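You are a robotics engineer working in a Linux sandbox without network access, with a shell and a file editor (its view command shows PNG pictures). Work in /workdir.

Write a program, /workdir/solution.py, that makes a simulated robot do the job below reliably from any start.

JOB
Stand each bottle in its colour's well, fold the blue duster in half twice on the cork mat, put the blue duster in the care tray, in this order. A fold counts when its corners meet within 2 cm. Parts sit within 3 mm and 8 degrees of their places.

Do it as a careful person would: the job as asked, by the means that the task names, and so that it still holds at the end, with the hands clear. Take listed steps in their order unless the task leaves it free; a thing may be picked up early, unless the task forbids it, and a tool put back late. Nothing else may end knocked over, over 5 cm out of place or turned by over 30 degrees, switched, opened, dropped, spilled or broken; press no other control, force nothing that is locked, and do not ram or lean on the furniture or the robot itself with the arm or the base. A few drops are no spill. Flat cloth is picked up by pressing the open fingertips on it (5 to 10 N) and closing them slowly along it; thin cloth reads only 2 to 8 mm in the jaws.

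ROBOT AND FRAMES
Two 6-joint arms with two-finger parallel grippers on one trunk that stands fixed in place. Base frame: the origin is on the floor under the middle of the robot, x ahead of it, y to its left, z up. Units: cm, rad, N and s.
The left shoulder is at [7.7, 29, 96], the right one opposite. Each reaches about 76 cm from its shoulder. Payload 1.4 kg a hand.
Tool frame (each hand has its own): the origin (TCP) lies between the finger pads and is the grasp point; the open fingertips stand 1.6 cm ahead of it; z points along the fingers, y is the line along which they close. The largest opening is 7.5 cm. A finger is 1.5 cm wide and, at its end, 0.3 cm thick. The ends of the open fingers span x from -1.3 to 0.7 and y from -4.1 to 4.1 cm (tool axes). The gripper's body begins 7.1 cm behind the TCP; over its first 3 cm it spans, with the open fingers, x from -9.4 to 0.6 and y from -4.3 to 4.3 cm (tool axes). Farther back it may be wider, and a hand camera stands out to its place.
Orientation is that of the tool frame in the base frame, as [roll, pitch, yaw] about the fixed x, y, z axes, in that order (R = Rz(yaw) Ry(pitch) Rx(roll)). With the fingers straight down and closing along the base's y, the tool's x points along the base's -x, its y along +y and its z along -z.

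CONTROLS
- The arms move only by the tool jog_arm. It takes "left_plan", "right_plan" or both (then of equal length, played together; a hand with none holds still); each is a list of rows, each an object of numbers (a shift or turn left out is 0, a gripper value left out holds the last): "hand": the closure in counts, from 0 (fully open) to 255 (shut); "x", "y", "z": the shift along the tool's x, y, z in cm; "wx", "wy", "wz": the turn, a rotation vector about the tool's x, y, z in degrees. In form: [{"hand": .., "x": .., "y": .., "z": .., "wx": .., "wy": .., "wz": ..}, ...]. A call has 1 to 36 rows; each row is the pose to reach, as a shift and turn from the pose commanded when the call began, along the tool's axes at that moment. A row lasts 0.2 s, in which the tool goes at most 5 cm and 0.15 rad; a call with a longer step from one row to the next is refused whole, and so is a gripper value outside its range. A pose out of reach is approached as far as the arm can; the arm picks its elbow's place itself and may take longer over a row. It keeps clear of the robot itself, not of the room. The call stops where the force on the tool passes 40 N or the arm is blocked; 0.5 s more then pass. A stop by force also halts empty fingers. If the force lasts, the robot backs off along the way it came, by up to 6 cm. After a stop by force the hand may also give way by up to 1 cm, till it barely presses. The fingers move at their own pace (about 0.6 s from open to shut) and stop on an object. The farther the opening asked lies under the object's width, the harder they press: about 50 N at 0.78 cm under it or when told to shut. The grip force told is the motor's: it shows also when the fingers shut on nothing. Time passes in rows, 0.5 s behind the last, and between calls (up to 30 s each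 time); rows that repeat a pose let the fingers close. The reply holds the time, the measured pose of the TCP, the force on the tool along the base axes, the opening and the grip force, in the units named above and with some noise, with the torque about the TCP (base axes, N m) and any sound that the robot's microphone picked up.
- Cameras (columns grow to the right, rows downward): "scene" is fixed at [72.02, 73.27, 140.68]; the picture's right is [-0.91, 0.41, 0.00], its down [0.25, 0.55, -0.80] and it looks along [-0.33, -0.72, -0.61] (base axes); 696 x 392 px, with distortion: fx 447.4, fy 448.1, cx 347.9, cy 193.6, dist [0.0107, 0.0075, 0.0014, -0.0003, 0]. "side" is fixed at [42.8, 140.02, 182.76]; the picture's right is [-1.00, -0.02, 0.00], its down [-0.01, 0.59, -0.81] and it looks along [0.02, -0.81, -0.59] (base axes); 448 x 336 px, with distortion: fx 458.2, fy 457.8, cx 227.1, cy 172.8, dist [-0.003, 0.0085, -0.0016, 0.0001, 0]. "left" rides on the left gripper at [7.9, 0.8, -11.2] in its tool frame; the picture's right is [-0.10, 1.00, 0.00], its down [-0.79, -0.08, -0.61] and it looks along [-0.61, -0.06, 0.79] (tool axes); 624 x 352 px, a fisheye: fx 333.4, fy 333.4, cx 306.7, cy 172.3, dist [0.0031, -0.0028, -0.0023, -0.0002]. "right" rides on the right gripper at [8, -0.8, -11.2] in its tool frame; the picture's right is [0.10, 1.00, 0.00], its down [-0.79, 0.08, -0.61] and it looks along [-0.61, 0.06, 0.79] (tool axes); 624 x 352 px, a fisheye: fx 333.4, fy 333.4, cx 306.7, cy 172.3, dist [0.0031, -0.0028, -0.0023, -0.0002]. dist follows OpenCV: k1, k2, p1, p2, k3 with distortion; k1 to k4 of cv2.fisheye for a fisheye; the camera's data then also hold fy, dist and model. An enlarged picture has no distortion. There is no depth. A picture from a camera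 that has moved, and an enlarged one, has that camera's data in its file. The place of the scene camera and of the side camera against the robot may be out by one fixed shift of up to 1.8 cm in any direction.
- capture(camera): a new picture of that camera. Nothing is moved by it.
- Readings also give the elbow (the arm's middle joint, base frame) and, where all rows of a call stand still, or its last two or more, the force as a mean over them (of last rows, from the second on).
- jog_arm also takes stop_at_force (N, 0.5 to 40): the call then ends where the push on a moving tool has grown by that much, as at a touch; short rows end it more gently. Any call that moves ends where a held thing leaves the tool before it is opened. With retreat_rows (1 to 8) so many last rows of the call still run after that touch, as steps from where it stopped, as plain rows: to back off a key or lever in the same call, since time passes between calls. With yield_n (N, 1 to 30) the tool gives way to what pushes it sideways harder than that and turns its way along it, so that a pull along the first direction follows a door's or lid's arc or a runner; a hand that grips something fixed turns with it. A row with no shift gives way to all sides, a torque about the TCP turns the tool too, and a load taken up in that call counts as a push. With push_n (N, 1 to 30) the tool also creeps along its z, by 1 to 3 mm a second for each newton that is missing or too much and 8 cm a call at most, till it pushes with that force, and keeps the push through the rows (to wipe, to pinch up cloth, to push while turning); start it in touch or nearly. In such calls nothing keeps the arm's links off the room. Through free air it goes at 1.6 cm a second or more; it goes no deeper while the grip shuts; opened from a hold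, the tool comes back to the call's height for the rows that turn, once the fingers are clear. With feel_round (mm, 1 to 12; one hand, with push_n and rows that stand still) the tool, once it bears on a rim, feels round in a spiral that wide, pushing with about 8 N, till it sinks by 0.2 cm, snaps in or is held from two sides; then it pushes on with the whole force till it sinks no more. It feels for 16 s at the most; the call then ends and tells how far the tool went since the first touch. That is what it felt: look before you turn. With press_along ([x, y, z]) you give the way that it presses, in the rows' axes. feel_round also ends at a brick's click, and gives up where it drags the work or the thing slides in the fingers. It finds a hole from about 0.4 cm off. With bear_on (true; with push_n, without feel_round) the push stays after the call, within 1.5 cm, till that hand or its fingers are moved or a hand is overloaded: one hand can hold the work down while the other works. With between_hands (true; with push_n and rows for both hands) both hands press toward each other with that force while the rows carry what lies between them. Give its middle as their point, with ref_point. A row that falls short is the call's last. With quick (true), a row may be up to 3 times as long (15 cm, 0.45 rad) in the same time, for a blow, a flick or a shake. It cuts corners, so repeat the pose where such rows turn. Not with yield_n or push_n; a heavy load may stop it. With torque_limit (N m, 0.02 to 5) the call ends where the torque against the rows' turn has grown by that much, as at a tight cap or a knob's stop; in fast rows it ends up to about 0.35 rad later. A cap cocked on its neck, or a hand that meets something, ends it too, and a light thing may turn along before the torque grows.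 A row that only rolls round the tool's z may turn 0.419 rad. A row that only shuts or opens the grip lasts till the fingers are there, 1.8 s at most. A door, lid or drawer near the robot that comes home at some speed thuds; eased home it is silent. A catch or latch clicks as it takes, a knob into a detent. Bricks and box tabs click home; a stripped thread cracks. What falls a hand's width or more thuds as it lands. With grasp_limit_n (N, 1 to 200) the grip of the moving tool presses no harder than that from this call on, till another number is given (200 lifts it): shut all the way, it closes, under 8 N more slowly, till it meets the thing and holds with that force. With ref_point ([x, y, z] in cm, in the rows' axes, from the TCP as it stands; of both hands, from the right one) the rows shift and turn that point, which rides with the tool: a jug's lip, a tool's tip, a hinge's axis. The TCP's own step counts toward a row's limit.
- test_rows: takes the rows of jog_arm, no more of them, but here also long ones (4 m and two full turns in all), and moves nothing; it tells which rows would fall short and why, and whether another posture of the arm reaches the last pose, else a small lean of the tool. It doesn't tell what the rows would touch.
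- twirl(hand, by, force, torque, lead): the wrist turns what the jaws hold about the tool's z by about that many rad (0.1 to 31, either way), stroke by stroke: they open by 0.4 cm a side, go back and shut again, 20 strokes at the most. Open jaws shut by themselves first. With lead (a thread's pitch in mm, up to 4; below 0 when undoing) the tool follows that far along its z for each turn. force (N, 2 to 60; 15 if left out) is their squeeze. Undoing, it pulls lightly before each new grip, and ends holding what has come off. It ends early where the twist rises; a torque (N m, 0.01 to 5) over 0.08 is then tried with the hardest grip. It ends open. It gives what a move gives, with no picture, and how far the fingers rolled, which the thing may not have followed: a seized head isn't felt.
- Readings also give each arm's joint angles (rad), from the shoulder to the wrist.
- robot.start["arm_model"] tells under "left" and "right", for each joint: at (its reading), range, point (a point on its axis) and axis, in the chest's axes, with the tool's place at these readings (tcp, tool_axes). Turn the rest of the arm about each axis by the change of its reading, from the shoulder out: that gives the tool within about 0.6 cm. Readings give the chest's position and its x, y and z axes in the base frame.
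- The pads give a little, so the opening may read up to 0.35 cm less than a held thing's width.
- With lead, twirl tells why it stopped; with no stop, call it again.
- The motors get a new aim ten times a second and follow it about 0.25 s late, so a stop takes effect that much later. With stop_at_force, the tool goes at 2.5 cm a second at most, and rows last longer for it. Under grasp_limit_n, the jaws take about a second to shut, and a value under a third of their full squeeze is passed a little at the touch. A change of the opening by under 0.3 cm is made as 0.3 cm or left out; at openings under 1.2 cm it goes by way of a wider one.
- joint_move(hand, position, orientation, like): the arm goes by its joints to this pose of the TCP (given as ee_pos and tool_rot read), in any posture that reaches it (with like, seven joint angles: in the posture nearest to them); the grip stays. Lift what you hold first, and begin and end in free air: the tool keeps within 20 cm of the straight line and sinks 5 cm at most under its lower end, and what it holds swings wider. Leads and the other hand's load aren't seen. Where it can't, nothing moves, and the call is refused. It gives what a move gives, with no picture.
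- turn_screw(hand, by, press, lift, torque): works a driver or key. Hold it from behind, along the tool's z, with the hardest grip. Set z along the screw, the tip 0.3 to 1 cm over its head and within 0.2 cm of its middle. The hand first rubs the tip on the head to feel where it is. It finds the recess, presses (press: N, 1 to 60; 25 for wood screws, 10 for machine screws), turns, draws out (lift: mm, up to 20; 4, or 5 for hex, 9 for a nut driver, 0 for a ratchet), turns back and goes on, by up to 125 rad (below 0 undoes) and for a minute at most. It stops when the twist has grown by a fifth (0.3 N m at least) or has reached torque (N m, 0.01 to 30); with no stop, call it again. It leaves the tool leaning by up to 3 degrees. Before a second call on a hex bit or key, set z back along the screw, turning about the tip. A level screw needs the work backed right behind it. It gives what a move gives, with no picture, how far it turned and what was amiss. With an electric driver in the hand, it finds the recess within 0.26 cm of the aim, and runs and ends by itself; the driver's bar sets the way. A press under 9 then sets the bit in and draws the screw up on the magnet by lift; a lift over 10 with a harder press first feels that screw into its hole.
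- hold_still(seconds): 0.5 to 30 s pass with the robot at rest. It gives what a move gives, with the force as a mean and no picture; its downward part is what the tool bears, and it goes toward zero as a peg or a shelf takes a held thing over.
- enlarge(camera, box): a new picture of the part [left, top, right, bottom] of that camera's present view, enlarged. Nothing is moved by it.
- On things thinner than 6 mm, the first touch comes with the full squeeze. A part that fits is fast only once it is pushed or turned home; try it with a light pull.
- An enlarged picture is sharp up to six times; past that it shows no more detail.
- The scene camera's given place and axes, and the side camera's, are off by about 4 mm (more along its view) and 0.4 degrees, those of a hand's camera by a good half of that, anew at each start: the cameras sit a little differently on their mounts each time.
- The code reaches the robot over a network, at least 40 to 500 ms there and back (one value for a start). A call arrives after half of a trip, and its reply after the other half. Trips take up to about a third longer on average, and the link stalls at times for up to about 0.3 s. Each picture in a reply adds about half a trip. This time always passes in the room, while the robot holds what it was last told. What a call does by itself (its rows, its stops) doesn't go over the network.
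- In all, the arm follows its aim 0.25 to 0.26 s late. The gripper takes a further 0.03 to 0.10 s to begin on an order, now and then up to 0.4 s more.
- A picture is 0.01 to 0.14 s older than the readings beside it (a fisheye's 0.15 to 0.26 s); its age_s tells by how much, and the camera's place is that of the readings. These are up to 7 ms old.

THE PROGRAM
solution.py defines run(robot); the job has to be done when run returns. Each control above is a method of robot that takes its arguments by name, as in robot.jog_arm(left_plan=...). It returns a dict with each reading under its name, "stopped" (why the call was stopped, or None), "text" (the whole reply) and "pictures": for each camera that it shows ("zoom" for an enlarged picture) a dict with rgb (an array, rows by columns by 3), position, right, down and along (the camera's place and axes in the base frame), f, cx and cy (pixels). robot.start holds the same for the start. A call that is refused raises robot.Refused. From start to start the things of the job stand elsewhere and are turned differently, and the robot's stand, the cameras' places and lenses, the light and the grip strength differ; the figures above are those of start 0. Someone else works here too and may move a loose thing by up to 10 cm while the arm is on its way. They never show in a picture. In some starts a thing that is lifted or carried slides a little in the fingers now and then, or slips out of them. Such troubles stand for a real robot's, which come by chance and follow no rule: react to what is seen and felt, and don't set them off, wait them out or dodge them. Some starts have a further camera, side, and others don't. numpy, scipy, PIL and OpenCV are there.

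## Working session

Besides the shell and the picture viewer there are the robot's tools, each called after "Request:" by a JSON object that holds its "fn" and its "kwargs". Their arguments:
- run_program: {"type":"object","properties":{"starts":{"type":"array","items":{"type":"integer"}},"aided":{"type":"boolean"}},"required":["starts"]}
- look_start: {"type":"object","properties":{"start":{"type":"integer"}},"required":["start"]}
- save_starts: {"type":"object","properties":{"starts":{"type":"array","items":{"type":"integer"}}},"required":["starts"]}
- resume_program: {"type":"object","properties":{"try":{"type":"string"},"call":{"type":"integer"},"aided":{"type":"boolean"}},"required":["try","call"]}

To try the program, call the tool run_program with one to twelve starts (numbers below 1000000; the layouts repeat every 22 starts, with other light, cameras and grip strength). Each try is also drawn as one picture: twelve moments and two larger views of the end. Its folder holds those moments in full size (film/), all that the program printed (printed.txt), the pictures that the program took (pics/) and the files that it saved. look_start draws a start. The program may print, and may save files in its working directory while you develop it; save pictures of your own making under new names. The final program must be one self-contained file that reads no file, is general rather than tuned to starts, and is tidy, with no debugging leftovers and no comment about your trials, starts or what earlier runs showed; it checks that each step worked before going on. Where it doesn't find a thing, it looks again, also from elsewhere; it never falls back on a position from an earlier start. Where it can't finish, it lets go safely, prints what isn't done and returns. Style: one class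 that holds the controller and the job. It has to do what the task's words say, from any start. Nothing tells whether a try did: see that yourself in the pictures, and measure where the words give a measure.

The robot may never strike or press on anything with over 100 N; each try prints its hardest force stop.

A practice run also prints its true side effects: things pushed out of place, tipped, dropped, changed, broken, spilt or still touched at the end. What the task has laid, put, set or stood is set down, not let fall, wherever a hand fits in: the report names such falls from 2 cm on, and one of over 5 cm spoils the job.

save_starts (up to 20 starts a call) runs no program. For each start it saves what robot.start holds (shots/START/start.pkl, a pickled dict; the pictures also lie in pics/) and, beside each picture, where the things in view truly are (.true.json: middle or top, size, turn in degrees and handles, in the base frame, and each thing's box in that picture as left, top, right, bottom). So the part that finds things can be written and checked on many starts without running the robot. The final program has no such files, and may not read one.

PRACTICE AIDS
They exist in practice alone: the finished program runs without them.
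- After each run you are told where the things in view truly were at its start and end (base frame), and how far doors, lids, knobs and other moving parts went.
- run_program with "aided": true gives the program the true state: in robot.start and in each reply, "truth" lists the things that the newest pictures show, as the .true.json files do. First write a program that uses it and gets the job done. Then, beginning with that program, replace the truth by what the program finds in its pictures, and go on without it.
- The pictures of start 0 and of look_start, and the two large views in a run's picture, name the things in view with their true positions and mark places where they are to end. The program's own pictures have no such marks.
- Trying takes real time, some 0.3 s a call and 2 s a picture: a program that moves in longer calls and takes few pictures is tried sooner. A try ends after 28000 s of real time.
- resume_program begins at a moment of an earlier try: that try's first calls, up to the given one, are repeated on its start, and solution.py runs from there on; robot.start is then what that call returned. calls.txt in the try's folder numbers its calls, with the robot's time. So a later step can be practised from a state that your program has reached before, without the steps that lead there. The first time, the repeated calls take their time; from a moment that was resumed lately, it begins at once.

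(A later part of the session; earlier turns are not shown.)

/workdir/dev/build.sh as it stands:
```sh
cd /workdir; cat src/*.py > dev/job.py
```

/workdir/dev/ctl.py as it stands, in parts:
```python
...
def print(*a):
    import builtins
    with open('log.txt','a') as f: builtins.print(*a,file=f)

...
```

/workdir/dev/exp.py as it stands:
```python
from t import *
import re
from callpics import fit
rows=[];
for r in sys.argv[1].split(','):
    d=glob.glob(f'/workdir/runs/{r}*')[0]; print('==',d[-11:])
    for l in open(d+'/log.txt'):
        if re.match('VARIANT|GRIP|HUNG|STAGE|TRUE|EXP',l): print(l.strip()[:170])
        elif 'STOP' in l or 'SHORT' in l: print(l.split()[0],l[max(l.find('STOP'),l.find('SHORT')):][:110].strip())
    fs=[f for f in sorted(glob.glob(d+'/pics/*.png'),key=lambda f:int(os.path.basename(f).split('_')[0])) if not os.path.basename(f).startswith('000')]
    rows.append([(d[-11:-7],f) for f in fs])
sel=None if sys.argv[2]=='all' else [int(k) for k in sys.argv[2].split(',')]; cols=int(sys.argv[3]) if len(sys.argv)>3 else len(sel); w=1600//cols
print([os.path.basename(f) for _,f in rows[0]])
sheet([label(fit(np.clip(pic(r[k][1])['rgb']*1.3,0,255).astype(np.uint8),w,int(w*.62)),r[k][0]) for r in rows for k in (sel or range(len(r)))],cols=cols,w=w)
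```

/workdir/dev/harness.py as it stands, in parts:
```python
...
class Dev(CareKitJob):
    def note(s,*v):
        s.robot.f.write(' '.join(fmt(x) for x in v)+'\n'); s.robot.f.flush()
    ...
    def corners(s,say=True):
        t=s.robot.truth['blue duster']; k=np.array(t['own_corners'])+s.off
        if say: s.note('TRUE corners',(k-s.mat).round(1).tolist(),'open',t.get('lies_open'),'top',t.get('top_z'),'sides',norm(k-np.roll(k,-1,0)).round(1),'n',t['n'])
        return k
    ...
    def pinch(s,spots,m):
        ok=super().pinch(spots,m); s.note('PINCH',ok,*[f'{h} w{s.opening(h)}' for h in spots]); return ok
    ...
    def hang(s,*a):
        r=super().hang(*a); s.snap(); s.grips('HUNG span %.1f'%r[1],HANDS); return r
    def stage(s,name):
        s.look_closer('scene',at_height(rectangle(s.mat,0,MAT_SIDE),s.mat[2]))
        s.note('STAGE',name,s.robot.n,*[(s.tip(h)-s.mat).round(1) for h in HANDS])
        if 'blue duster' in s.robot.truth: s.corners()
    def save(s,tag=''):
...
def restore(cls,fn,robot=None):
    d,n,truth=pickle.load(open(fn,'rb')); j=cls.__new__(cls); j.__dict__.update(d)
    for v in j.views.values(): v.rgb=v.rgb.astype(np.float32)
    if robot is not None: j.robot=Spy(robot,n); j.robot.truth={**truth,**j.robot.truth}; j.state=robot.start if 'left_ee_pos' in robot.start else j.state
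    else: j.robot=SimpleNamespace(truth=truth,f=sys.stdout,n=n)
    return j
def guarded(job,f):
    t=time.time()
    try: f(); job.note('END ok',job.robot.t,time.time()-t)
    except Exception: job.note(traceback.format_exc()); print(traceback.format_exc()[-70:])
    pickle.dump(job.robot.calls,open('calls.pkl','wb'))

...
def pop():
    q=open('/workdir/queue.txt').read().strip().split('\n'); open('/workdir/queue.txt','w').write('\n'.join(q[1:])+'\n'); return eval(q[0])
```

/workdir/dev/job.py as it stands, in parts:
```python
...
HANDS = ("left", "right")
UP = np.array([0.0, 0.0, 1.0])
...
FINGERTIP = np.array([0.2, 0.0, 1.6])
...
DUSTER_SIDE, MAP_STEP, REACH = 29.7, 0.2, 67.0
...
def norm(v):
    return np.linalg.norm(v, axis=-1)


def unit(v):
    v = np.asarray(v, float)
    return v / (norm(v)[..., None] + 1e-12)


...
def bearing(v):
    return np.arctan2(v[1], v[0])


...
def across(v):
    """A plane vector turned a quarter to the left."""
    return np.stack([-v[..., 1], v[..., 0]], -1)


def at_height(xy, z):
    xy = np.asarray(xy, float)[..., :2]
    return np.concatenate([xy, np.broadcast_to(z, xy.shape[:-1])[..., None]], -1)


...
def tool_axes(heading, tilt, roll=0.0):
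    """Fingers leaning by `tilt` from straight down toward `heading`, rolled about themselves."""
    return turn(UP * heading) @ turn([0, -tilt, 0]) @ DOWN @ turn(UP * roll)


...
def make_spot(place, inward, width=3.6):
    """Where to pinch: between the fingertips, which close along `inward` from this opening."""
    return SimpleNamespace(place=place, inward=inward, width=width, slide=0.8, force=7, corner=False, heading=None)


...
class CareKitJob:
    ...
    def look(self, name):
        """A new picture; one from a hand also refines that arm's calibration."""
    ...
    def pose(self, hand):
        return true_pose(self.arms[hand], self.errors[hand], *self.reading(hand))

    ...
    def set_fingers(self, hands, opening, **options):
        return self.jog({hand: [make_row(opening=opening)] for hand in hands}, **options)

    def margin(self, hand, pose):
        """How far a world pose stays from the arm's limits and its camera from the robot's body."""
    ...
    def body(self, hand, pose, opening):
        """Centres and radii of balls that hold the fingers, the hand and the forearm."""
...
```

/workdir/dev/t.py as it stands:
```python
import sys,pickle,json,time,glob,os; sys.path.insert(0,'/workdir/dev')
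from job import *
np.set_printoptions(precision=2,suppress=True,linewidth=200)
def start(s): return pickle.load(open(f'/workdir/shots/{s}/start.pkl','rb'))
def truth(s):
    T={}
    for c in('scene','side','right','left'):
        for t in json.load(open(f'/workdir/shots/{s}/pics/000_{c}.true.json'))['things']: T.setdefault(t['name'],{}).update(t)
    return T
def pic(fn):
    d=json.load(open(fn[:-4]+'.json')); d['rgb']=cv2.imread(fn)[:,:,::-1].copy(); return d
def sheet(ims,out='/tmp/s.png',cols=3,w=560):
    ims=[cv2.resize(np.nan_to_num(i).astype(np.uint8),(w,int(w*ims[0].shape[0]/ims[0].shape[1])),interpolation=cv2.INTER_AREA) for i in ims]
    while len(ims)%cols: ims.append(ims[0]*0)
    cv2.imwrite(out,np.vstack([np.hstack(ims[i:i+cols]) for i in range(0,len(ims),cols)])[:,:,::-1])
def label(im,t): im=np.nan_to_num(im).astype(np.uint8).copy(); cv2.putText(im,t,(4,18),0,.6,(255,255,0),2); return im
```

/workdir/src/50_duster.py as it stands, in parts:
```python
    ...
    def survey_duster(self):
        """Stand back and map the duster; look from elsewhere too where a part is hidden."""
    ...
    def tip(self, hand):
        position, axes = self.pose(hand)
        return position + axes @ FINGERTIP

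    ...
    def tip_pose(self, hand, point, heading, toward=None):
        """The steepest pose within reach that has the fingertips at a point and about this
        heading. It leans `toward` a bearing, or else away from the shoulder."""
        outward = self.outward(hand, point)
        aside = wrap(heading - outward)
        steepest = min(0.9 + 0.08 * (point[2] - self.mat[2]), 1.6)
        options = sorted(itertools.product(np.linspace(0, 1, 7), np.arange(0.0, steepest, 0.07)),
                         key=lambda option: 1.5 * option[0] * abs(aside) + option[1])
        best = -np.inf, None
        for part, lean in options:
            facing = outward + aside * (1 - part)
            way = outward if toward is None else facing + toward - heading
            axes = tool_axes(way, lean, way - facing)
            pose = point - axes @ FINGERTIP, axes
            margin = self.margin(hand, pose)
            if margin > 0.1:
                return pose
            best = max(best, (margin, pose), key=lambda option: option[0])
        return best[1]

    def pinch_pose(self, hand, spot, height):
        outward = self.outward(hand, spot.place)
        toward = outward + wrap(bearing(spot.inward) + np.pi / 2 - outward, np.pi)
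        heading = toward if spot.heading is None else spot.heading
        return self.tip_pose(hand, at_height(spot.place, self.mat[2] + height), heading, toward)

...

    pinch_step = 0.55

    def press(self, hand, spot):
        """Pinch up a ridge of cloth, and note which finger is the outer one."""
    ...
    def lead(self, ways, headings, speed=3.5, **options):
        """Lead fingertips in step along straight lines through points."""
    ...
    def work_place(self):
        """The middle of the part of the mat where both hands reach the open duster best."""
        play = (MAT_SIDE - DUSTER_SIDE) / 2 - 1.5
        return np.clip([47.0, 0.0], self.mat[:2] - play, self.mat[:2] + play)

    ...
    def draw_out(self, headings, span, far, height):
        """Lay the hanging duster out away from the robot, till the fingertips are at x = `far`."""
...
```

Request:
{"fn": "resume_program", "kwargs": {"try": "020_start4", "call": 175, "aided": true}}

```text
start 4: the program ran to its end; ended at 350 s after 16 calls; force stops 0; side effects: none; picture: runs/031_start4/film.png
truly, at the start (base frame, cm): polish bottle middle [37.4, -1.9, 79.4], turned 148.0 degrees; fret oil bottle middle [57.1, -3.9, 79.4], turned -33.0 degrees; cleaner bottle middle [44.4, -4.2, 79.4], turned -89.0 degrees; blue duster middle [61.3, 23.6, 76.3], its own corners [[66.2, 26.1, 74.7], [57.7, 30.4, 74.4], [67.0, 19.7, 77.0], [62.8, 12.9, 74.4]], 22% lying open; cork mat top [58.0, 22.5, 74.3], turned -90.0 degrees; care tray top [49.0, -20.0, 74.6], turned -90.0 degrees; care tray middle [52.0, -20.0, 75.5], turned -90.0 degrees; red plug middle [47.0, 54.2, 74.6], turned 90.0 degrees; yellow plug middle [42.2, 55.2, 74.6], turned 90.0 degrees
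truly, at the end (base frame, cm): polish bottle middle [63.6, -12.6, 80.0], turned 122.0 degrees; fret oil bottle middle [63.6, -20.0, 80.0], turned -14.0 degrees; cleaner bottle middle [63.6, -27.4, 80.0], turned -120.0 degrees; blue duster middle [47.8, 7.2, 75.1], its own corners [[42.0, 0.3, 74.4], [41.8, 0.7, 74.6], [44.7, -3.1, 75.2], [43.8, -0.6, 76.4]], 24% lying open; cork mat top [58.0, 22.5, 74.3], turned -90.0 degrees; care tray top [49.0, -20.0, 74.6], turned -90.0 degrees; care tray middle [52.0, -20.0, 75.5], turned -90.0 degrees; red plug middle [47.0, 54.2, 74.6], turned 90.0 degrees; yellow plug middle [42.2, 55.2, 74.6], turned 90.0 degrees
```

Request:
{"fn": "resume_program", "kwargs": {"try": "020_start4", "call": 175, "aided": true}}

```text
start 4: the program ran to its end; ended at 361 s after 20 calls; force stops 0; side effects: none; picture: runs/032_start4/film.png
truly, at the start (base frame, cm): polish bottle middle [37.4, -1.9, 79.4], turned 148.0 degrees; fret oil bottle middle [57.1, -3.9, 79.4], turned -33.0 degrees; cleaner bottle middle [44.4, -4.2, 79.4], turned -89.0 degrees; blue duster middle [61.3, 23.6, 76.3], its own corners [[66.2, 26.1, 74.7], [57.7, 30.4, 74.4], [67.0, 19.7, 77.0], [62.8, 12.9, 74.4]], 22% lying open; cork mat top [58.0, 22.5, 74.3], turned -90.0 degrees; care tray top [49.0, -20.0, 74.6], turned -90.0 degrees; care tray middle [52.0, -20.0, 75.5], turned -90.0 degrees; red plug middle [47.0, 54.2, 74.6], turned 90.0 degrees; yellow plug middle [42.2, 55.2, 74.6], turned 90.0 degrees
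truly, at the end (base frame, cm): polish bottle middle [63.6, -12.6, 80.0], turned 122.0 degrees; fret oil bottle middle [63.6, -20.0, 80.0], turned -14.0 degrees; cleaner bottle middle [63.6, -27.4, 80.0], turned -120.0 degrees; blue duster middle [50.2, 7.3, 75.2], its own corners [[41.0, 4.5, 74.6], [41.2, 5.9, 74.6], [43.6, -3.4, 74.1], [56.9, 14.6, 74.6]], 28% lying open; cork mat top [58.0, 22.5, 74.3], turned -90.0 degrees; care tray top [49.0, -20.0, 74.6], turned -90.0 degrees; care tray middle [52.0, -20.0, 75.5], turned -90.0 degrees; red plug middle [47.0, 54.2, 74.6], turned 90.0 degrees; yellow plug middle [42.2, 55.2, 74.6], turned 90.0 degrees
```

```bash
cd /workdir; grep plan runs/032*/log.txt; python - <<'E'
p='/workdir/dev/exp.py'; s=open(p).read()
s=s.replace("sel=[int(k) for k in sys.argv[2].split(',')]; cols=int(sys.argv[3]) if len(sys.argv)>3 else len(sel)","sel=None if sys.argv[2]=='all' else [int(k) for k in sys.argv[2].split(',')]; cols=int(sys.argv[3]) if len(sys.argv)>3 else len(sel)").replace("for k in sel]","for k in (sel or range(len(r)))]").replace("int(w*.75)","int(w*.62)")
open(p,'w').write(s)
E
python dev/exp.py 031,032 all 4
```

```text
plan 0.50 3.01 (0.45, 0.30)
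plan 0.92 2.69 (0.48, 0.53)
plan 1.33 2.47 (0.55, 0.88)
plan 1.75 1.35 (0.69, 1.28)
plan 2.16 1.66 (0.90, 1.08)
plan 2.58 3.03 (1.16, 0.88)
plan 2.99 3.18 (1.22, 0.78)
== /031_start4
VARIANT {ck: 018_start4/ck153.pkl, n: 175, a: (2, 3.20), w: 4.60, z: 1.80, lean: 0.85}
STAGE top 183 [-15.1  -9.9  11. ] [-29.2 -49.8  21.1]
TRUE corners ((-15.80, -22.00, 0.10), (-15.90, -20.90, 0.30), (-17.30, -9.60, 11.50), (-16.60, -9.20, 10.00)) open 0.29 top 88.00 sides [ 1.1 16.   1.7 16.2] n 183
TRUE corners ((-16.00, -22.20, 0.10), (-16.20, -21.80, 0.30), (-13.30, -25.60, 0.90), (-14.20, -23.10, 2.10)) open 0.24 top 77.80 sides [0.5 4.8 2.9 2.8] n 191
EXP 4.82
== /032_start4
VARIANT {ck: 018_start4/ck153.pkl, n: 175, two: 1, a: (2.30, 2.30), z: 1.80, lean: 0.70, roll: 1.57, lroll: 0}
STAGE lifted 183 [-7.5  6.5  1.8] [-16.6   5.3   1. ]
TRUE corners ((-16.70, -19.10, 0.40), (-16.80, -17.90, 0.40), (-16.10, 6.00, 1.80), (-19.50, 7.10, 0.10)) open 0.46 top 78.20 sides [ 1.2 24.   4.  26.4] n 183
STAGE top 185 [-5.5 -9.  11.8] [-14.3 -10.2  11.4]
TRUE corners ((-17.00, -18.00, 0.40), (-16.80, -16.70, 0.40), (-13.00, -10.60, 11.90), (-2.80, -5.10, 0.10)) open 0.25 top 87.90 sides [ 1.3 13.6 16.5 19.2] n 185
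STAGE placed 189 [ -4.1 -17.9   1.8] [-13.6 -19.1   1.7]
TRUE corners ((-17.00, -18.00, 0.40), (-16.80, -16.60, 0.50), (-12.30, -20.30, 1.70), (-2.60, -6.70, 2.40)) open 0.22 top 78.10 sides [ 1.4  5.9 16.7 18.4] n 189
TRUE corners ((-17.00, -18.00, 0.30), (-16.80, -16.60, 0.30), (-14.40, -25.90, -0.20), (-1.10, -7.90, 0.30)) open 0.28 top 78.20 sides [ 1.4  9.6 22.4 18.8] n 195
EXP 22.39
['222_zoom.png', '224_left.png', '228_zoom.png', '229_zoom.png', '230_left.png']
```

View /tmp/s.png

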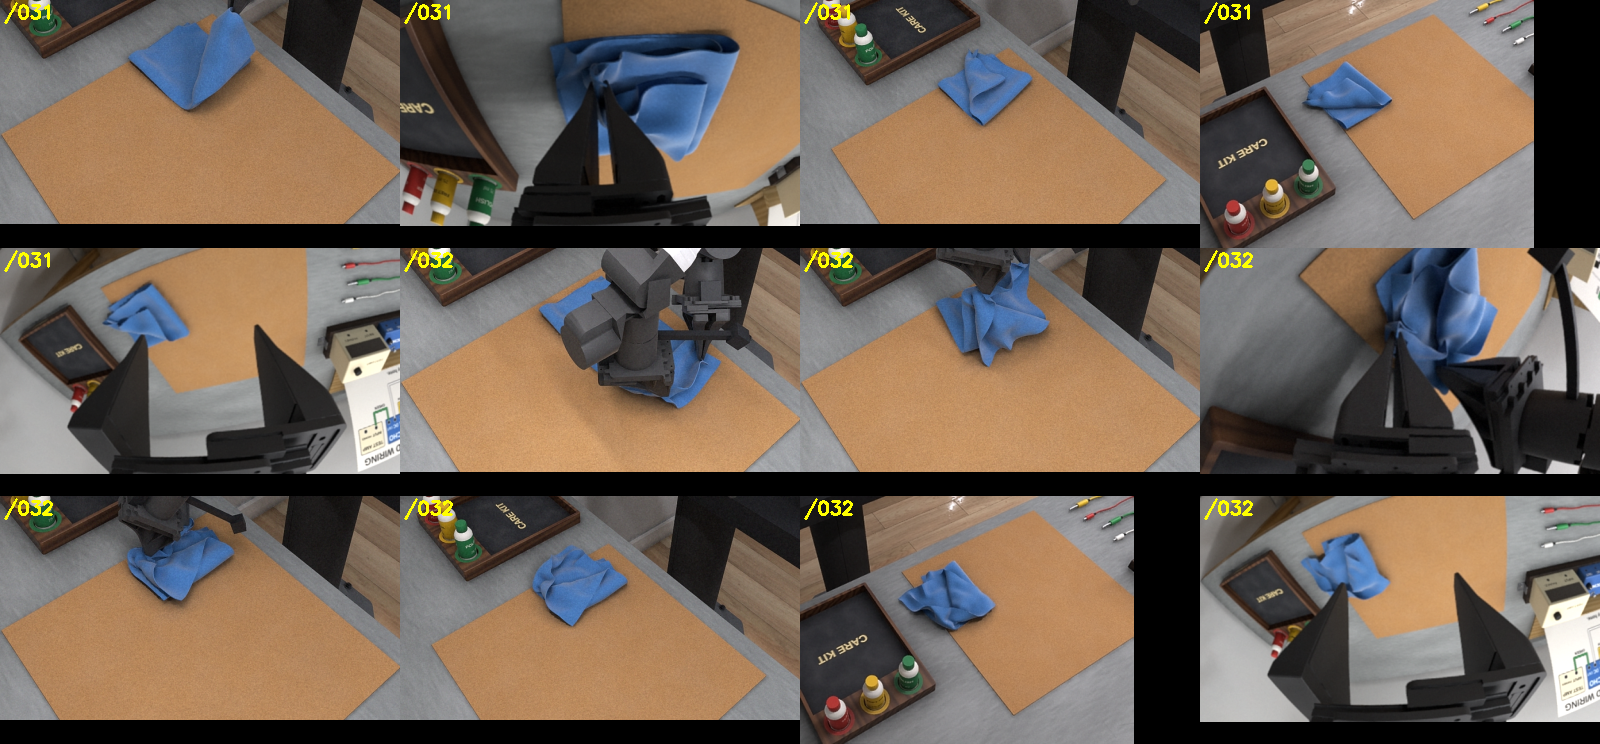

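```bash
cd /workdir; python - <<'E'
p='src/50_duster.py'; s=open(p).read()
s=s.replace("np.arange(0.0, steepest, 0.07)","np.arange(self.leans[hand], steepest, 0.07)")
s=s.replace("    pinch_step = 0.55\n","    pinch_step = 0.55\n    leans = dict.fromkeys(HANDS, 0.0)\n")
open(p,'w').write(s)
E
sh dev/build.sh
cat > solution.py <<'E'
import sys; sys.path.insert(0,'/workdir/dev')
from harness import *
def gap(j,poses):
    (a,ra),(b,rb)=[j.body(h,poses[h],3) for h in HANDS]; return (norm(a[:,None]-b)-ra[:,None]-rb).min()
def run(robot):
    v=pop(); j=restore(Dev,'/workdir/runs/'+v['ck'],robot); j.robot.n=v['n']; j.note('VARIANT',v)
    j.shift_seen=lambda *a:np.zeros(2); j.holds_duster=lambda h:True
    k=j.corners(False); order=np.argsort(k[:,1]); R,L=k[order[:2],:2].mean(0),k[order[2:],:2].mean(0); far=order[2:]
    n=unit(L-R); e=-across(n); a,d=v['a']; be=bearing(e); W=14.0
    def f():
        u=unit(e+n); u2=unit(n-e)
        spots={'left':make_spot(R+a*e+d*n-u*2.5,u,5),'right':make_spot(R+(W-a)*e+d*n-u2*2.5,u2,5)}
        for sp in spots.values(): sp.slide=1
        j.leans={'left':0,'right':v['lean']}
        j.note('plan',gap(j,{h:j.pinch_pose(h,spots[h],1) for h in HANDS}))
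        j.pinch(spots,None); j.stage('lifted')
        j.work_place=lambda:j.mat[:2]+[-3.5,-11]
        headings,span=j.hang(); j.note('plan',headings,gap(j,{h:j.pose(h) for h in HANDS})); place=j.work_place(); x0=place[0]-DUSTER_SIDE/2; span-=0.7
        j.draw_out(headings,span,x0+DUSTER_SIDE-6,5); j.stage('drawn')
        ends={h:np.array([x0+a,place[1]+s*span/2,j.mat[2]]) for h,s in zip(HANDS,(1,-1))}
        j.lead({h:[p+[19,0,8.5],p+[14,0,10.5],p+[7,0,8],p+[3,0,4]] for h,p in ends.items()},headings,speed=2.5)
        j.stage('hover'); k=j.corners(False); C=k[far,:2].mean(0)
        for z in (2.5,1.4):
            j.lead({'left':[at_height(C+[v['b'],-v['b']],j.mat[2]+z)],'right':[at_height(C+[v['b'],-v['b']-span-0.5],j.mat[2]+z)]},headings,speed=1.5)
        j.stage('placed'); j.look('left')
        j.set_fingers(HANDS,5.5); j.lead({h:[j.tip(h)+7*UP] for h in HANDS},headings); j.leans=dict.fromkeys(HANDS,0.0)
        j.survey_duster(); k=j.corners(False); j.note('EXP',norm(k[:,None]-k).max()); j.save()
    guarded(j,f)
E
cat > queue.txt <<'E'
dict(ck='018_start4/ck153.pkl',n=175,a=(2.3,2.3),lean=0.6,b=1.8)
E
```

```text
(no output)
```

Request:
{"fn": "resume_program", "kwargs": {"try": "020_start4", "call": 175, "aided": true}}

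```text
start 4: the program ran to its end; ended at 325 s after 4 calls; force stops 0; side effects: none; picture: runs/033_start4/film.png
truly, at the start (base frame, cm): polish bottle middle [37.4, -1.9, 79.4], turned 148.0 degrees; fret oil bottle middle [57.1, -3.9, 79.4], turned -33.0 degrees; cleaner bottle middle [44.4, -4.2, 79.4], turned -89.0 degrees; blue duster middle [61.3, 23.6, 76.3], its own corners [[66.2, 26.1, 74.7], [57.7, 30.4, 74.4], [67.0, 19.7, 77.0], [62.8, 12.9, 74.4]], 22% lying open; cork mat top [58.0, 22.5, 74.3], turned -90.0 degrees; care tray top [49.0, -20.0, 74.6], turned -90.0 degrees; care tray middle [52.0, -20.0, 75.5], turned -90.0 degrees; red plug middle [47.0, 54.2, 74.6], turned 90.0 degrees; yellow plug middle [42.2, 55.2, 74.6], turned 90.0 degrees
truly, at the end (base frame, cm): polish bottle middle [63.6, -12.6, 80.0], turned 122.0 degrees; fret oil bottle middle [63.6, -20.0, 80.0], turned -14.0 degrees; cleaner bottle middle [63.6, -27.4, 80.0], turned -120.0 degrees; blue duster middle [47.2, 15.4, 74.6], its own corners [[42.4, 0.2, 74.4], [42.4, 1.3, 74.6], [38.9, 28.8, 75.7], [38.3, 29.1, 74.4]], 51% lying open; cork mat top [58.0, 22.5, 74.3], turned -90.0 degrees; care tray top [49.0, -20.0, 74.6], turned -90.0 degrees; care tray middle [52.0, -20.0, 75.5], turned -90.0 degrees
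refused"])
Refused: row 1 steps farther than a row can; nothing moved
```

```bash
cd /workdir; grep plan runs/033*/log.txt; python dev/exp.py 033 all 3
```

```text
plan -5.47
    self.state = self.robot.jog_arm(**{h + "_plan": rows for h, rows in plans.items()}, **options)
== /033_start4
VARIANT {ck: 018_start4/ck153.pkl, n: 175, a: (2.30, 2.30), lean: 0.60, b: 1.80}
#176 SHORT left (row 10: the arm would meet the other arm; short by 1.8 cm and 0.017 rad) SHORT right(row 10: the a
#177 SHORT left (row 1: the arm would meet the other arm; short by 1.2 cm and 0.017 rad) SHORT right(row 1: the arm
#178 SHORT left (row 1: the arm would meet the other arm; short by 1.3 cm and 0.017 rad) SHORT right(row 1: the arm
[]Traceback (most recent call last):
  File "/workdir/dev/exp.py", line 14, in <module>
    sheet([label(fit(np.clip(pic(r[k][1])['rgb']*1.3,0,255).astype(np.uint8),w,int(w*.62)),r[k][0]) for r in rows for k in (sel or range(len(r)))],cols=cols,w=w)
    ~~~~~^^^^^^^^^^^^^^^^^^^^^^^^^^^^^^^^^^^^^^^^^^^^^^^^^^^^^^^^^^^^^^^^^^^^^^^^^^^^^^^^^^^^^^^^^^^^^^^^^^^^^^^^^^^^^^^^^^^^^^^^^^^^^^^^^^^^^^^^^^^^^^^^^^^^^^^^
  File "/workdir/dev/t.py", line 15, in sheet
    cv2.imwrite(out,np.vstack([np.hstack(ims[i:i+cols]) for i in range(0,len(ims),cols)])[:,:,::-1])
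                    ~~~~~~~~~^^^^^^^^^^^^^^^^^^^^^^^^^^^^^^^^^^^^^^^^^^^^^^^^^^^^^^^^^^^^
    return _nx.concatenate(arrs, 0, dtype=dtype, casting=casting)
           ~~~~~~~~~~~~~~~^^^^^^^^^^^^^^^^^^^^^^^^^^^^^^^^^^^^^^^
ValueError: need at least one array to concatenate
```

View /tmp/s.png

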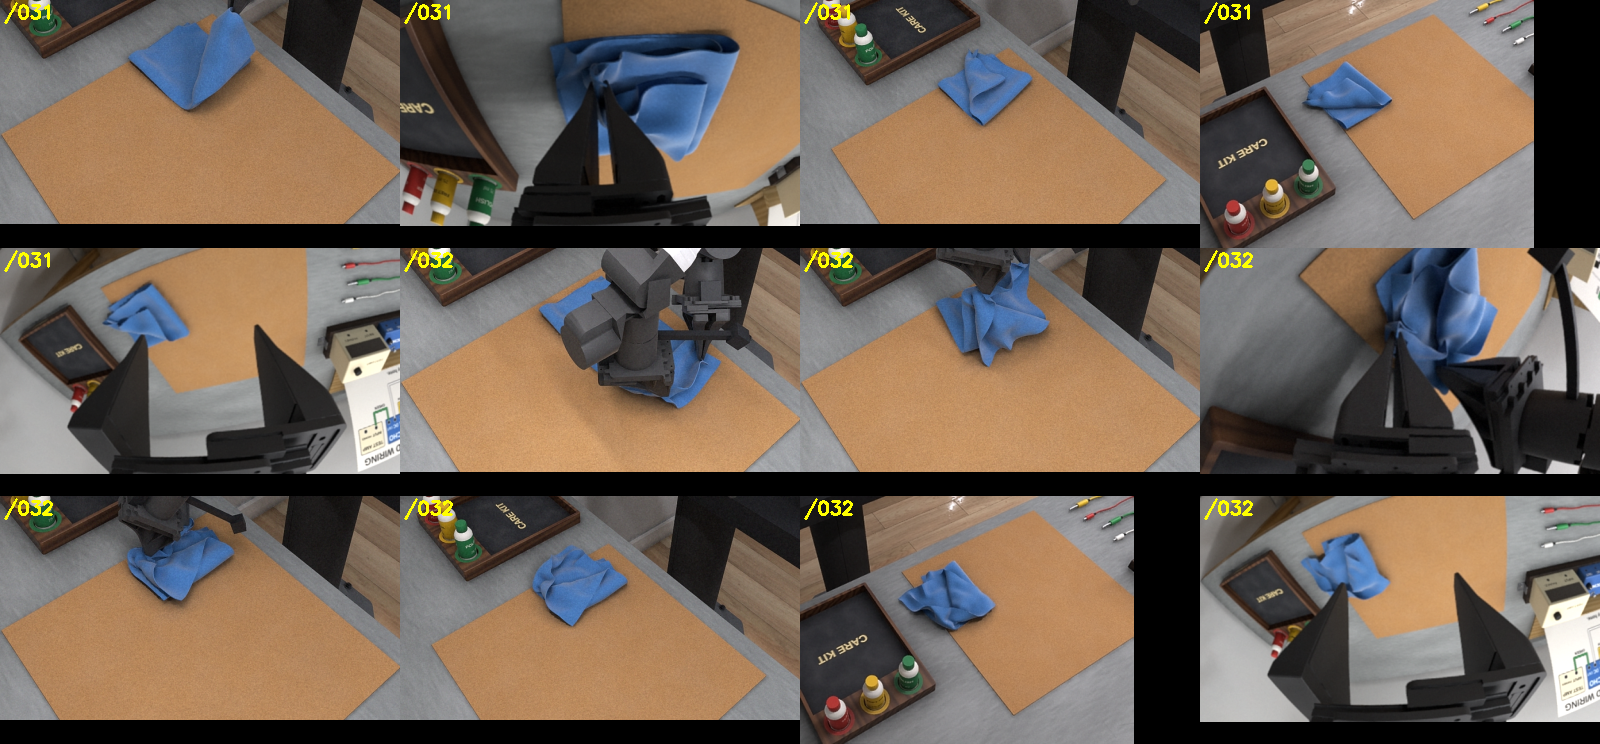

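```bash
cd /workdir; cat > /tmp/a.py <<'E'
import sys; sys.path.insert(0,'/workdir/dev')
from harness import *
j=restore(Dev,'/workdir/runs/018_start4/ck153.pkl')
def gap(poses):
    (a,ra),(b,rb)=[j.body(h,poses[h],3) for h in HANDS]; return (norm(a[:,None]-b)-ra[:,None]-rb).min()
def P(p,way,lean,facing):
    ax=tool_axes(np.radians(way),np.radians(lean),np.radians(way-facing)); return np.array(p,float)-ax@FINGERTIP,ax
z=j.mat[2]+1
for R in ((39,3),(39,-12),(24,3),(24,-7)):
  print('R',R)
  pl=(R[0]+2.3,R[1]+2.3,z); pr=(R[0]+12.5,R[1]+1.5,z)
  for lw,ll,lf in ((-45,0,-45),(-45,20,-45),(-45,35,-45),(-45,45,-45),(-60,35,-45),(-90,30,-45),(-90,0,-90),(-90,20,-90),(-90,30,-90)):
    A=P(pl,lw,ll,lf); out=[]
    for rw,rl,rf in ((45,20,45),(45,35,45),(45,45,45),(70,30,70),(90,30,90),(90,45,90)):
        B=P(pr,rw,rl,rf); out.append('%5.1f%s'%(gap({'left':A,'right':B}),' ' if j.margin('right',B)>0.05 else '!'))
    print((lw,ll,lf),'%.2f'%j.margin('left',A),*out)
print('final')
for R in ((39,3),(39,-12),(24,3),(24,-7)):
  print('R',R)
  pl=(R[0]+2.3,R[1]+12.7,z); pr=(R[0]+2.3,R[1]+2.3,z)
  for lw,ll,lf in ((-30,0,-135),(-30,0,-110),(-30,0,-90),(-30,20,-120),(-30,0,45),(-30,0,0)):
    A=P(pl,lw,ll,lf); out=[]
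    for rw,rl,rf in ((45,20,-45),(45,35,-45),(45,45,-45),(45,20,0),(45,35,0),(45,35,45)):
        B=P(pr,rw,rl,rf); out.append('%5.1f%s'%(gap({'left':A,'right':B}),' ' if j.margin('right',B)>0.05 else '!'))
    print((lw,ll,lf),'%.2f'%j.margin('left',A),*out)
E
python /tmp/a.py
```

```text
R (39, 3)
(-45, 0, -45) 0.62  -5.4!  -6.4   -5.8   -6.0   -4.3   -3.6 
(-45, 20, -45) 1.23  -1.2!  -2.4   -2.1   -1.0   -1.1   -0.7 
(-45, 35, -45) 0.93   0.8!   0.0    0.4    1.6    1.1    2.0 
(-45, 45, -45) 0.74   2.3!   1.7    2.0    3.3    2.7    3.7 
(-60, 35, -45) 1.00   0.1!  -0.1   -0.2    0.2   -0.1    1.5 
(-90, 30, -45) 1.09  -2.9!  -2.4   -2.4   -2.6   -2.8   -0.7 
(-90, 0, -90) 0.68  -5.6!  -4.6   -5.0   -2.7   -2.3    0.6 
(-90, 20, -90) 1.02  -0.5!  -1.5   -2.5   -0.1    0.8    0.4 
(-90, 30, -90) 1.11   0.5!  -1.4   -1.9    0.1    0.6    0.7 
R (39, -12)
(-45, 0, -45) -0.51  -3.2   -6.4   -5.8   -6.0   -4.3   -3.6 
(-45, 20, -45) 0.62  -1.2   -2.4   -2.1   -1.0   -1.1   -0.7 
(-45, 35, -45) 1.24   0.8    0.0    0.4    1.6    1.1    2.0 
(-45, 45, -45) 1.21   2.3    1.7    2.0    3.3    2.7    3.7 
(-60, 35, -45) 1.22   0.1   -0.1   -0.2    0.2   -0.1    1.5 
(-90, 30, -45) 0.66  -2.9   -2.4   -2.4   -2.6   -2.8   -0.7 
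(-90, 0, -90) -0.37  -3.3   -2.9   -5.0   -1.6   -0.4    0.6 
(-90, 20, -90) 0.47   0.1   -2.4   -2.5   -0.1    0.8    0.4 
(-90, 30, -90) 0.88   0.5   -1.4   -1.9    0.1    0.6    0.7 
R (24, 3)
(-45, 0, -45) 0.29  -5.0   -6.4   -5.8   -6.0   -4.3   -3.6 
(-45, 20, -45) -0.06  -1.2   -2.4   -2.1   -1.0   -1.1   -0.7 
(-45, 35, -45) -0.25   0.8    0.0    0.4    1.6    1.1    2.0 
(-45, 45, -45) -0.33   2.3    1.7    2.0    3.3    2.7    3.7 
(-60, 35, -45) -0.09   0.1   -0.1   -0.2    0.2   -0.1    1.5 
(-90, 30, -45) 0.31  -2.9   -2.4   -2.4   -2.6   -2.8   -0.7 
(-90, 0, -90) 0.96  -2.9   -3.7   -4.6   -1.9   -0.3    0.6 
(-90, 20, -90) 0.77   0.1   -1.2   -2.5   -0.1    0.8    0.4 
(-90, 30, -90) 0.62   0.5   -1.4   -1.9    0.1    0.6    0.7 
R (24, -7)
(-45, 0, -45) 0.28  -5.3   -6.4   -5.8   -6.0   -4.3   -3.6 
(-45, 20, -45) -0.07  -1.2   -2.4   -2.1   -1.0   -1.1   -0.7 
(-45, 35, -45) -0.26   0.8    0.0    0.4    1.6    1.1    2.0 
(-45, 45, -45) -0.34   2.3    1.7    2.0    3.3    2.7    3.7 
(-60, 35, -45) -0.10   0.1   -0.1   -0.2    0.2   -0.1    1.5 
(-90, 30, -45) 0.29  -2.9   -2.4   -2.4   -2.6   -2.8   -0.7 
(-90, 0, -90) 0.74  -3.2   -4.5   -5.0   -2.5   -1.2    0.6 
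(-90, 20, -90) 0.97   0.1   -1.4   -2.5   -0.1    0.8    0.4 
(-90, 30, -90) 0.94   0.5   -1.4   -1.9    0.1    0.6    0.7 
final
R (39, 3)
(-30, 0, -135) 0.25   0.8    3.1    4.1   -0.2    0.8   -1.9 
(-30, 0, -110) 0.69   0.1    2.0    3.1   -2.1   -0.4   -3.6 
(-30, 0, -90) 0.85   0.6    2.3    3.5   -2.2   -0.2   -3.3 
(-30, 20, -120) 0.52   0.2    2.7    4.2    1.5    2.2   -0.3 
(-30, 0, 45) 0.85   0.0    3.4    5.6    3.1    3.7    0.6 
(-30, 0, 0) 0.79   4.0    6.1    6.2    3.2    4.8    2.1 
R (39, -12)
(-30, 0, -135) 0.55   0.8    3.1    4.1   -0.2    0.8   -1.9 
(-30, 0, -110) 0.62   0.1    2.0    3.1   -2.1   -0.4   -3.6 
(-30, 0, -90) 0.56   0.6    2.3    3.5   -2.2   -0.2   -3.3 
(-30, 20, -120) 0.83   0.2    2.7    4.2    1.5    2.2   -0.3 
(-30, 0, 45) 0.63   0.0    3.4    5.6    3.1    3.7    0.6 
(-30, 0, 0) 0.51   4.0    6.1    6.2    3.2    4.8    2.1 
R (24, 3)
(-30, 0, -135) 0.55   0.8!   3.1!   4.1!  -0.2!   0.8!  -1.9!
(-30, 0, -110) 0.67   0.1!   2.0!   3.1!  -2.1!  -0.4!  -3.6!
(-30, 0, -90) 0.73   0.6!   2.3!   3.5!  -2.2!  -0.2!  -3.3!
(-30, 20, -120) 0.28   0.2!   2.7!   4.2!   1.5!   2.2!  -0.3!
(-30, 0, 45) 0.43   0.0!   3.4!   5.6!   3.1!   3.7!   0.6!
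(-30, 0, 0) 0.07   4.0!   6.1!   6.2!   3.2!   4.8!   2.1!
R (24, -7)
(-30, 0, -135) 0.77   0.8!   3.1!   4.1!  -0.2!   0.8!  -1.9!
(-30, 0, -110) 0.99   0.1!   2.0!   3.1!  -2.1!  -0.4!  -3.6!
(-30, 0, -90) 0.97   0.6!   2.3!   3.5!  -2.2!  -0.2!  -3.3!
(-30, 20, -120) 0.64   0.2!   2.7!   4.2!   1.5!   2.2!  -0.3!
(-30, 0, 45) 0.42   0.0!   3.4!   5.6!   3.1!   3.7!   0.6!
(-30, 0, 0) 0.06   4.0!   6.1!   6.2!   3.2!   4.8!   2.1!
```

```bash
cd /workdir; cat > /tmp/a.py <<'E'
import sys; sys.path.insert(0,'/workdir/dev')
from harness import *
j=restore(Dev,'/workdir/runs/018_start4/ck153.pkl')
def gap(poses):
    (a,ra),(b,rb)=[j.body(h,poses[h],3) for h in HANDS]; return (norm(a[:,None]-b)-ra[:,None]-rb).min()
def P(p,way,lean,facing):
    ax=tool_axes(np.radians(way),np.radians(lean),np.radians(way-facing)); return np.array(p,float)-ax@FINGERTIP,ax
Rs=((45,25,-45),(45,40,-45),(45,50,-45),(20,40,-45),(70,40,-45),(45,40,0),(45,40,45),(90,40,90))
print(Rs)
for R,z in (((38,3),1),((38,0),32),((38,19),13),((33,-2),1),((33,-3),32)):
  print('R',R,z); z+=j.mat[2]
  pr=(R[0]+2.3,R[1]+2.3,z); pl=(R[0]+13.3,R[1]+2.3,z)
  for lw,ll,lf in ((0,20,0),(-20,20,-20),(-45,20,-45),(-45,35,-45),(-40,35,0),(-40,50,0),(-40,50,-20),(-90,25,-90),(-40,35,-90)):
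    A=P(pl,lw,ll,lf); out=[]
    for rw,rl,rf in Rs:
        B=P(pr,rw,rl,rf); out.append('%5.1f%s'%(gap({'left':A,'right':B}),' ' if j.margin('right',B)>0.05 else '!'))
    print('%-16s'%str((lw,ll,lf)),'%5.2f'%j.margin('left',A),*out)
E
python /tmp/a.py
```

```text
((45, 25, -45), (45, 40, -45), (45, 50, -45), (20, 40, -45), (70, 40, -45), (45, 40, 0), (45, 40, 45), (90, 40, 90))
R (38, 3) 1
(0, 20, 0)        0.73  -1.3    0.4    1.6   -1.2    2.1   -1.8   -2.1   -2.6 
(-20, 20, -20)    0.79   2.0    4.0    5.1    2.4    3.6    1.8   -1.2    0.3 
(-45, 20, -45)    0.77   2.2    4.2    5.4    4.3    3.3    2.1    2.1    1.2 
(-45, 35, -45)    1.27   2.0    3.9    5.1    3.8    3.2    1.0    1.0   -0.4 
(-40, 35, 0)      1.26   3.3    3.8    4.1    2.1    4.7    1.6   -0.7    0.8 
(-40, 50, 0)      1.06   3.1    3.8    3.8    3.0    4.1    2.4    1.2    0.6 
(-40, 50, -20)    1.08   2.1    3.9    4.8    3.7    3.8    1.4    1.4   -0.4 
(-90, 25, -90)    0.61   1.6    3.5    4.9    4.2    3.1    2.1    2.6    1.3 
(-40, 35, -90)    1.11  -1.8   -0.1    1.2   -0.9   -0.6   -2.2   -2.1   -3.5 
R (38, 0) 32
(0, 20, 0)       -0.99  -1.3    0.4    1.6   -1.2    2.1   -1.8   -2.1   -2.6 
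(-20, 20, -20)   -0.93   2.0    4.0    5.1    2.4    3.6    1.8   -1.2    0.3 
(-45, 20, -45)   -0.94   2.2    4.2    5.4    4.3    3.3    2.1    1.7    1.2 
(-45, 35, -45)   -0.18   2.0    3.9    5.1    3.8    3.2    1.0    1.0   -0.4 
(-40, 35, 0)     -0.09   3.3    3.8    4.1    2.1    4.7    1.6   -0.7    0.8 
(-40, 50, 0)      0.74   3.1    3.8    3.8    3.0    4.1    2.4    1.2    0.6 
(-40, 50, -20)    0.68   2.1    3.9    4.8    3.7    3.8    1.4    1.4   -0.4 
(-90, 25, -90)   -1.04   1.6    3.5    4.9    4.2    3.1    2.1    2.6    1.3 
(-40, 35, -90)    0.10  -1.8   -0.1    1.2   -0.9   -0.6   -2.2   -2.1   -3.5 
R (38, 19) 13
(0, 20, 0)        0.76  -1.3    0.4    1.6   -1.2    2.1   -1.8   -2.1   -2.6!
(-20, 20, -20)    0.76   2.0    4.0    5.1    2.4    3.6    1.8   -1.2    0.3!
(-45, 20, -45)    0.68   2.2    4.2    5.4    4.3    3.3    2.1    2.1    1.2!
(-45, 35, -45)    1.05   2.0    3.9    5.1    3.8    3.2    1.0    1.0   -0.4!
(-40, 35, 0)      1.08   3.3    3.8    4.1    2.1    4.7    1.6   -0.7    0.8!
(-40, 50, 0)      1.03   3.1    3.8    3.8    3.0    4.1    2.4    1.2    0.6!
(-40, 50, -20)    1.05   2.1    3.9    4.8    3.7    3.8    1.4    1.4   -0.4!
(-90, 25, -90)    0.35   1.6    3.5    4.9    4.2    3.1    2.1    2.6    1.3!
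(-40, 35, -90)    0.79  -1.8   -0.1    1.2   -0.9   -0.6   -2.2   -2.1   -3.5!
R (33, -2) 1
(0, 20, 0)        0.88  -1.3    0.4    1.6   -1.2    2.1   -1.8   -2.1   -2.6 
(-20, 20, -20)    0.97   2.0    4.0    5.1    2.4    3.6    1.8   -1.2    0.3 
(-45, 20, -45)    0.98   2.2    4.2    5.4    4.3    3.3    2.1    2.1    1.2 
(-45, 35, -45)    1.28   2.0    3.9    5.1    3.8    3.2    1.0    1.0   -0.4 
(-40, 35, 0)      1.24   3.3    3.8    4.1    2.1    4.7    1.6   -0.7    0.8 
(-40, 50, 0)      0.96   3.1    3.8    3.8    3.0    4.1    2.4    1.2    0.6 
(-40, 50, -20)    0.97   2.1    3.9    4.8    3.7    3.8    1.4    1.4   -0.4 
(-90, 25, -90)    0.91   1.6    3.5    4.9    4.2    3.1    2.1    2.6    1.3 
(-40, 35, -90)    1.19  -1.8   -0.1    1.2   -0.9   -0.6   -2.2   -2.1   -3.5 
R (33, -3) 32
(0, 20, 0)       -0.78  -1.3    0.4    1.6   -1.2    2.1   -1.8   -2.1   -2.6 
(-20, 20, -20)   -0.70   2.0    4.0    5.1    2.4    3.6    1.8   -1.2    0.3 
(-45, 20, -45)   -0.69   2.2    4.2    5.4    4.3    3.3    2.1    2.1    1.2 
(-45, 35, -45)    0.08   2.0    3.9    5.1    3.8    3.2    1.0    1.0   -0.4 
(-40, 35, 0)      0.20   3.3    3.8    4.1    2.1    4.7    1.6   -0.7    0.8 
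(-40, 50, 0)      0.93   3.1    3.8    3.8    3.0    4.1    2.4    1.2    0.6 
(-40, 50, -20)    0.91   2.1    3.9    4.8    3.7    3.8    1.4    1.4   -0.4 
(-90, 25, -90)   -0.74   1.6    3.5    4.9    4.2    3.1    2.1    2.6    1.3 
(-40, 35, -90)    0.30  -1.8   -0.1    1.2   -0.9   -0.6   -2.2   -2.1   -3.5 
```

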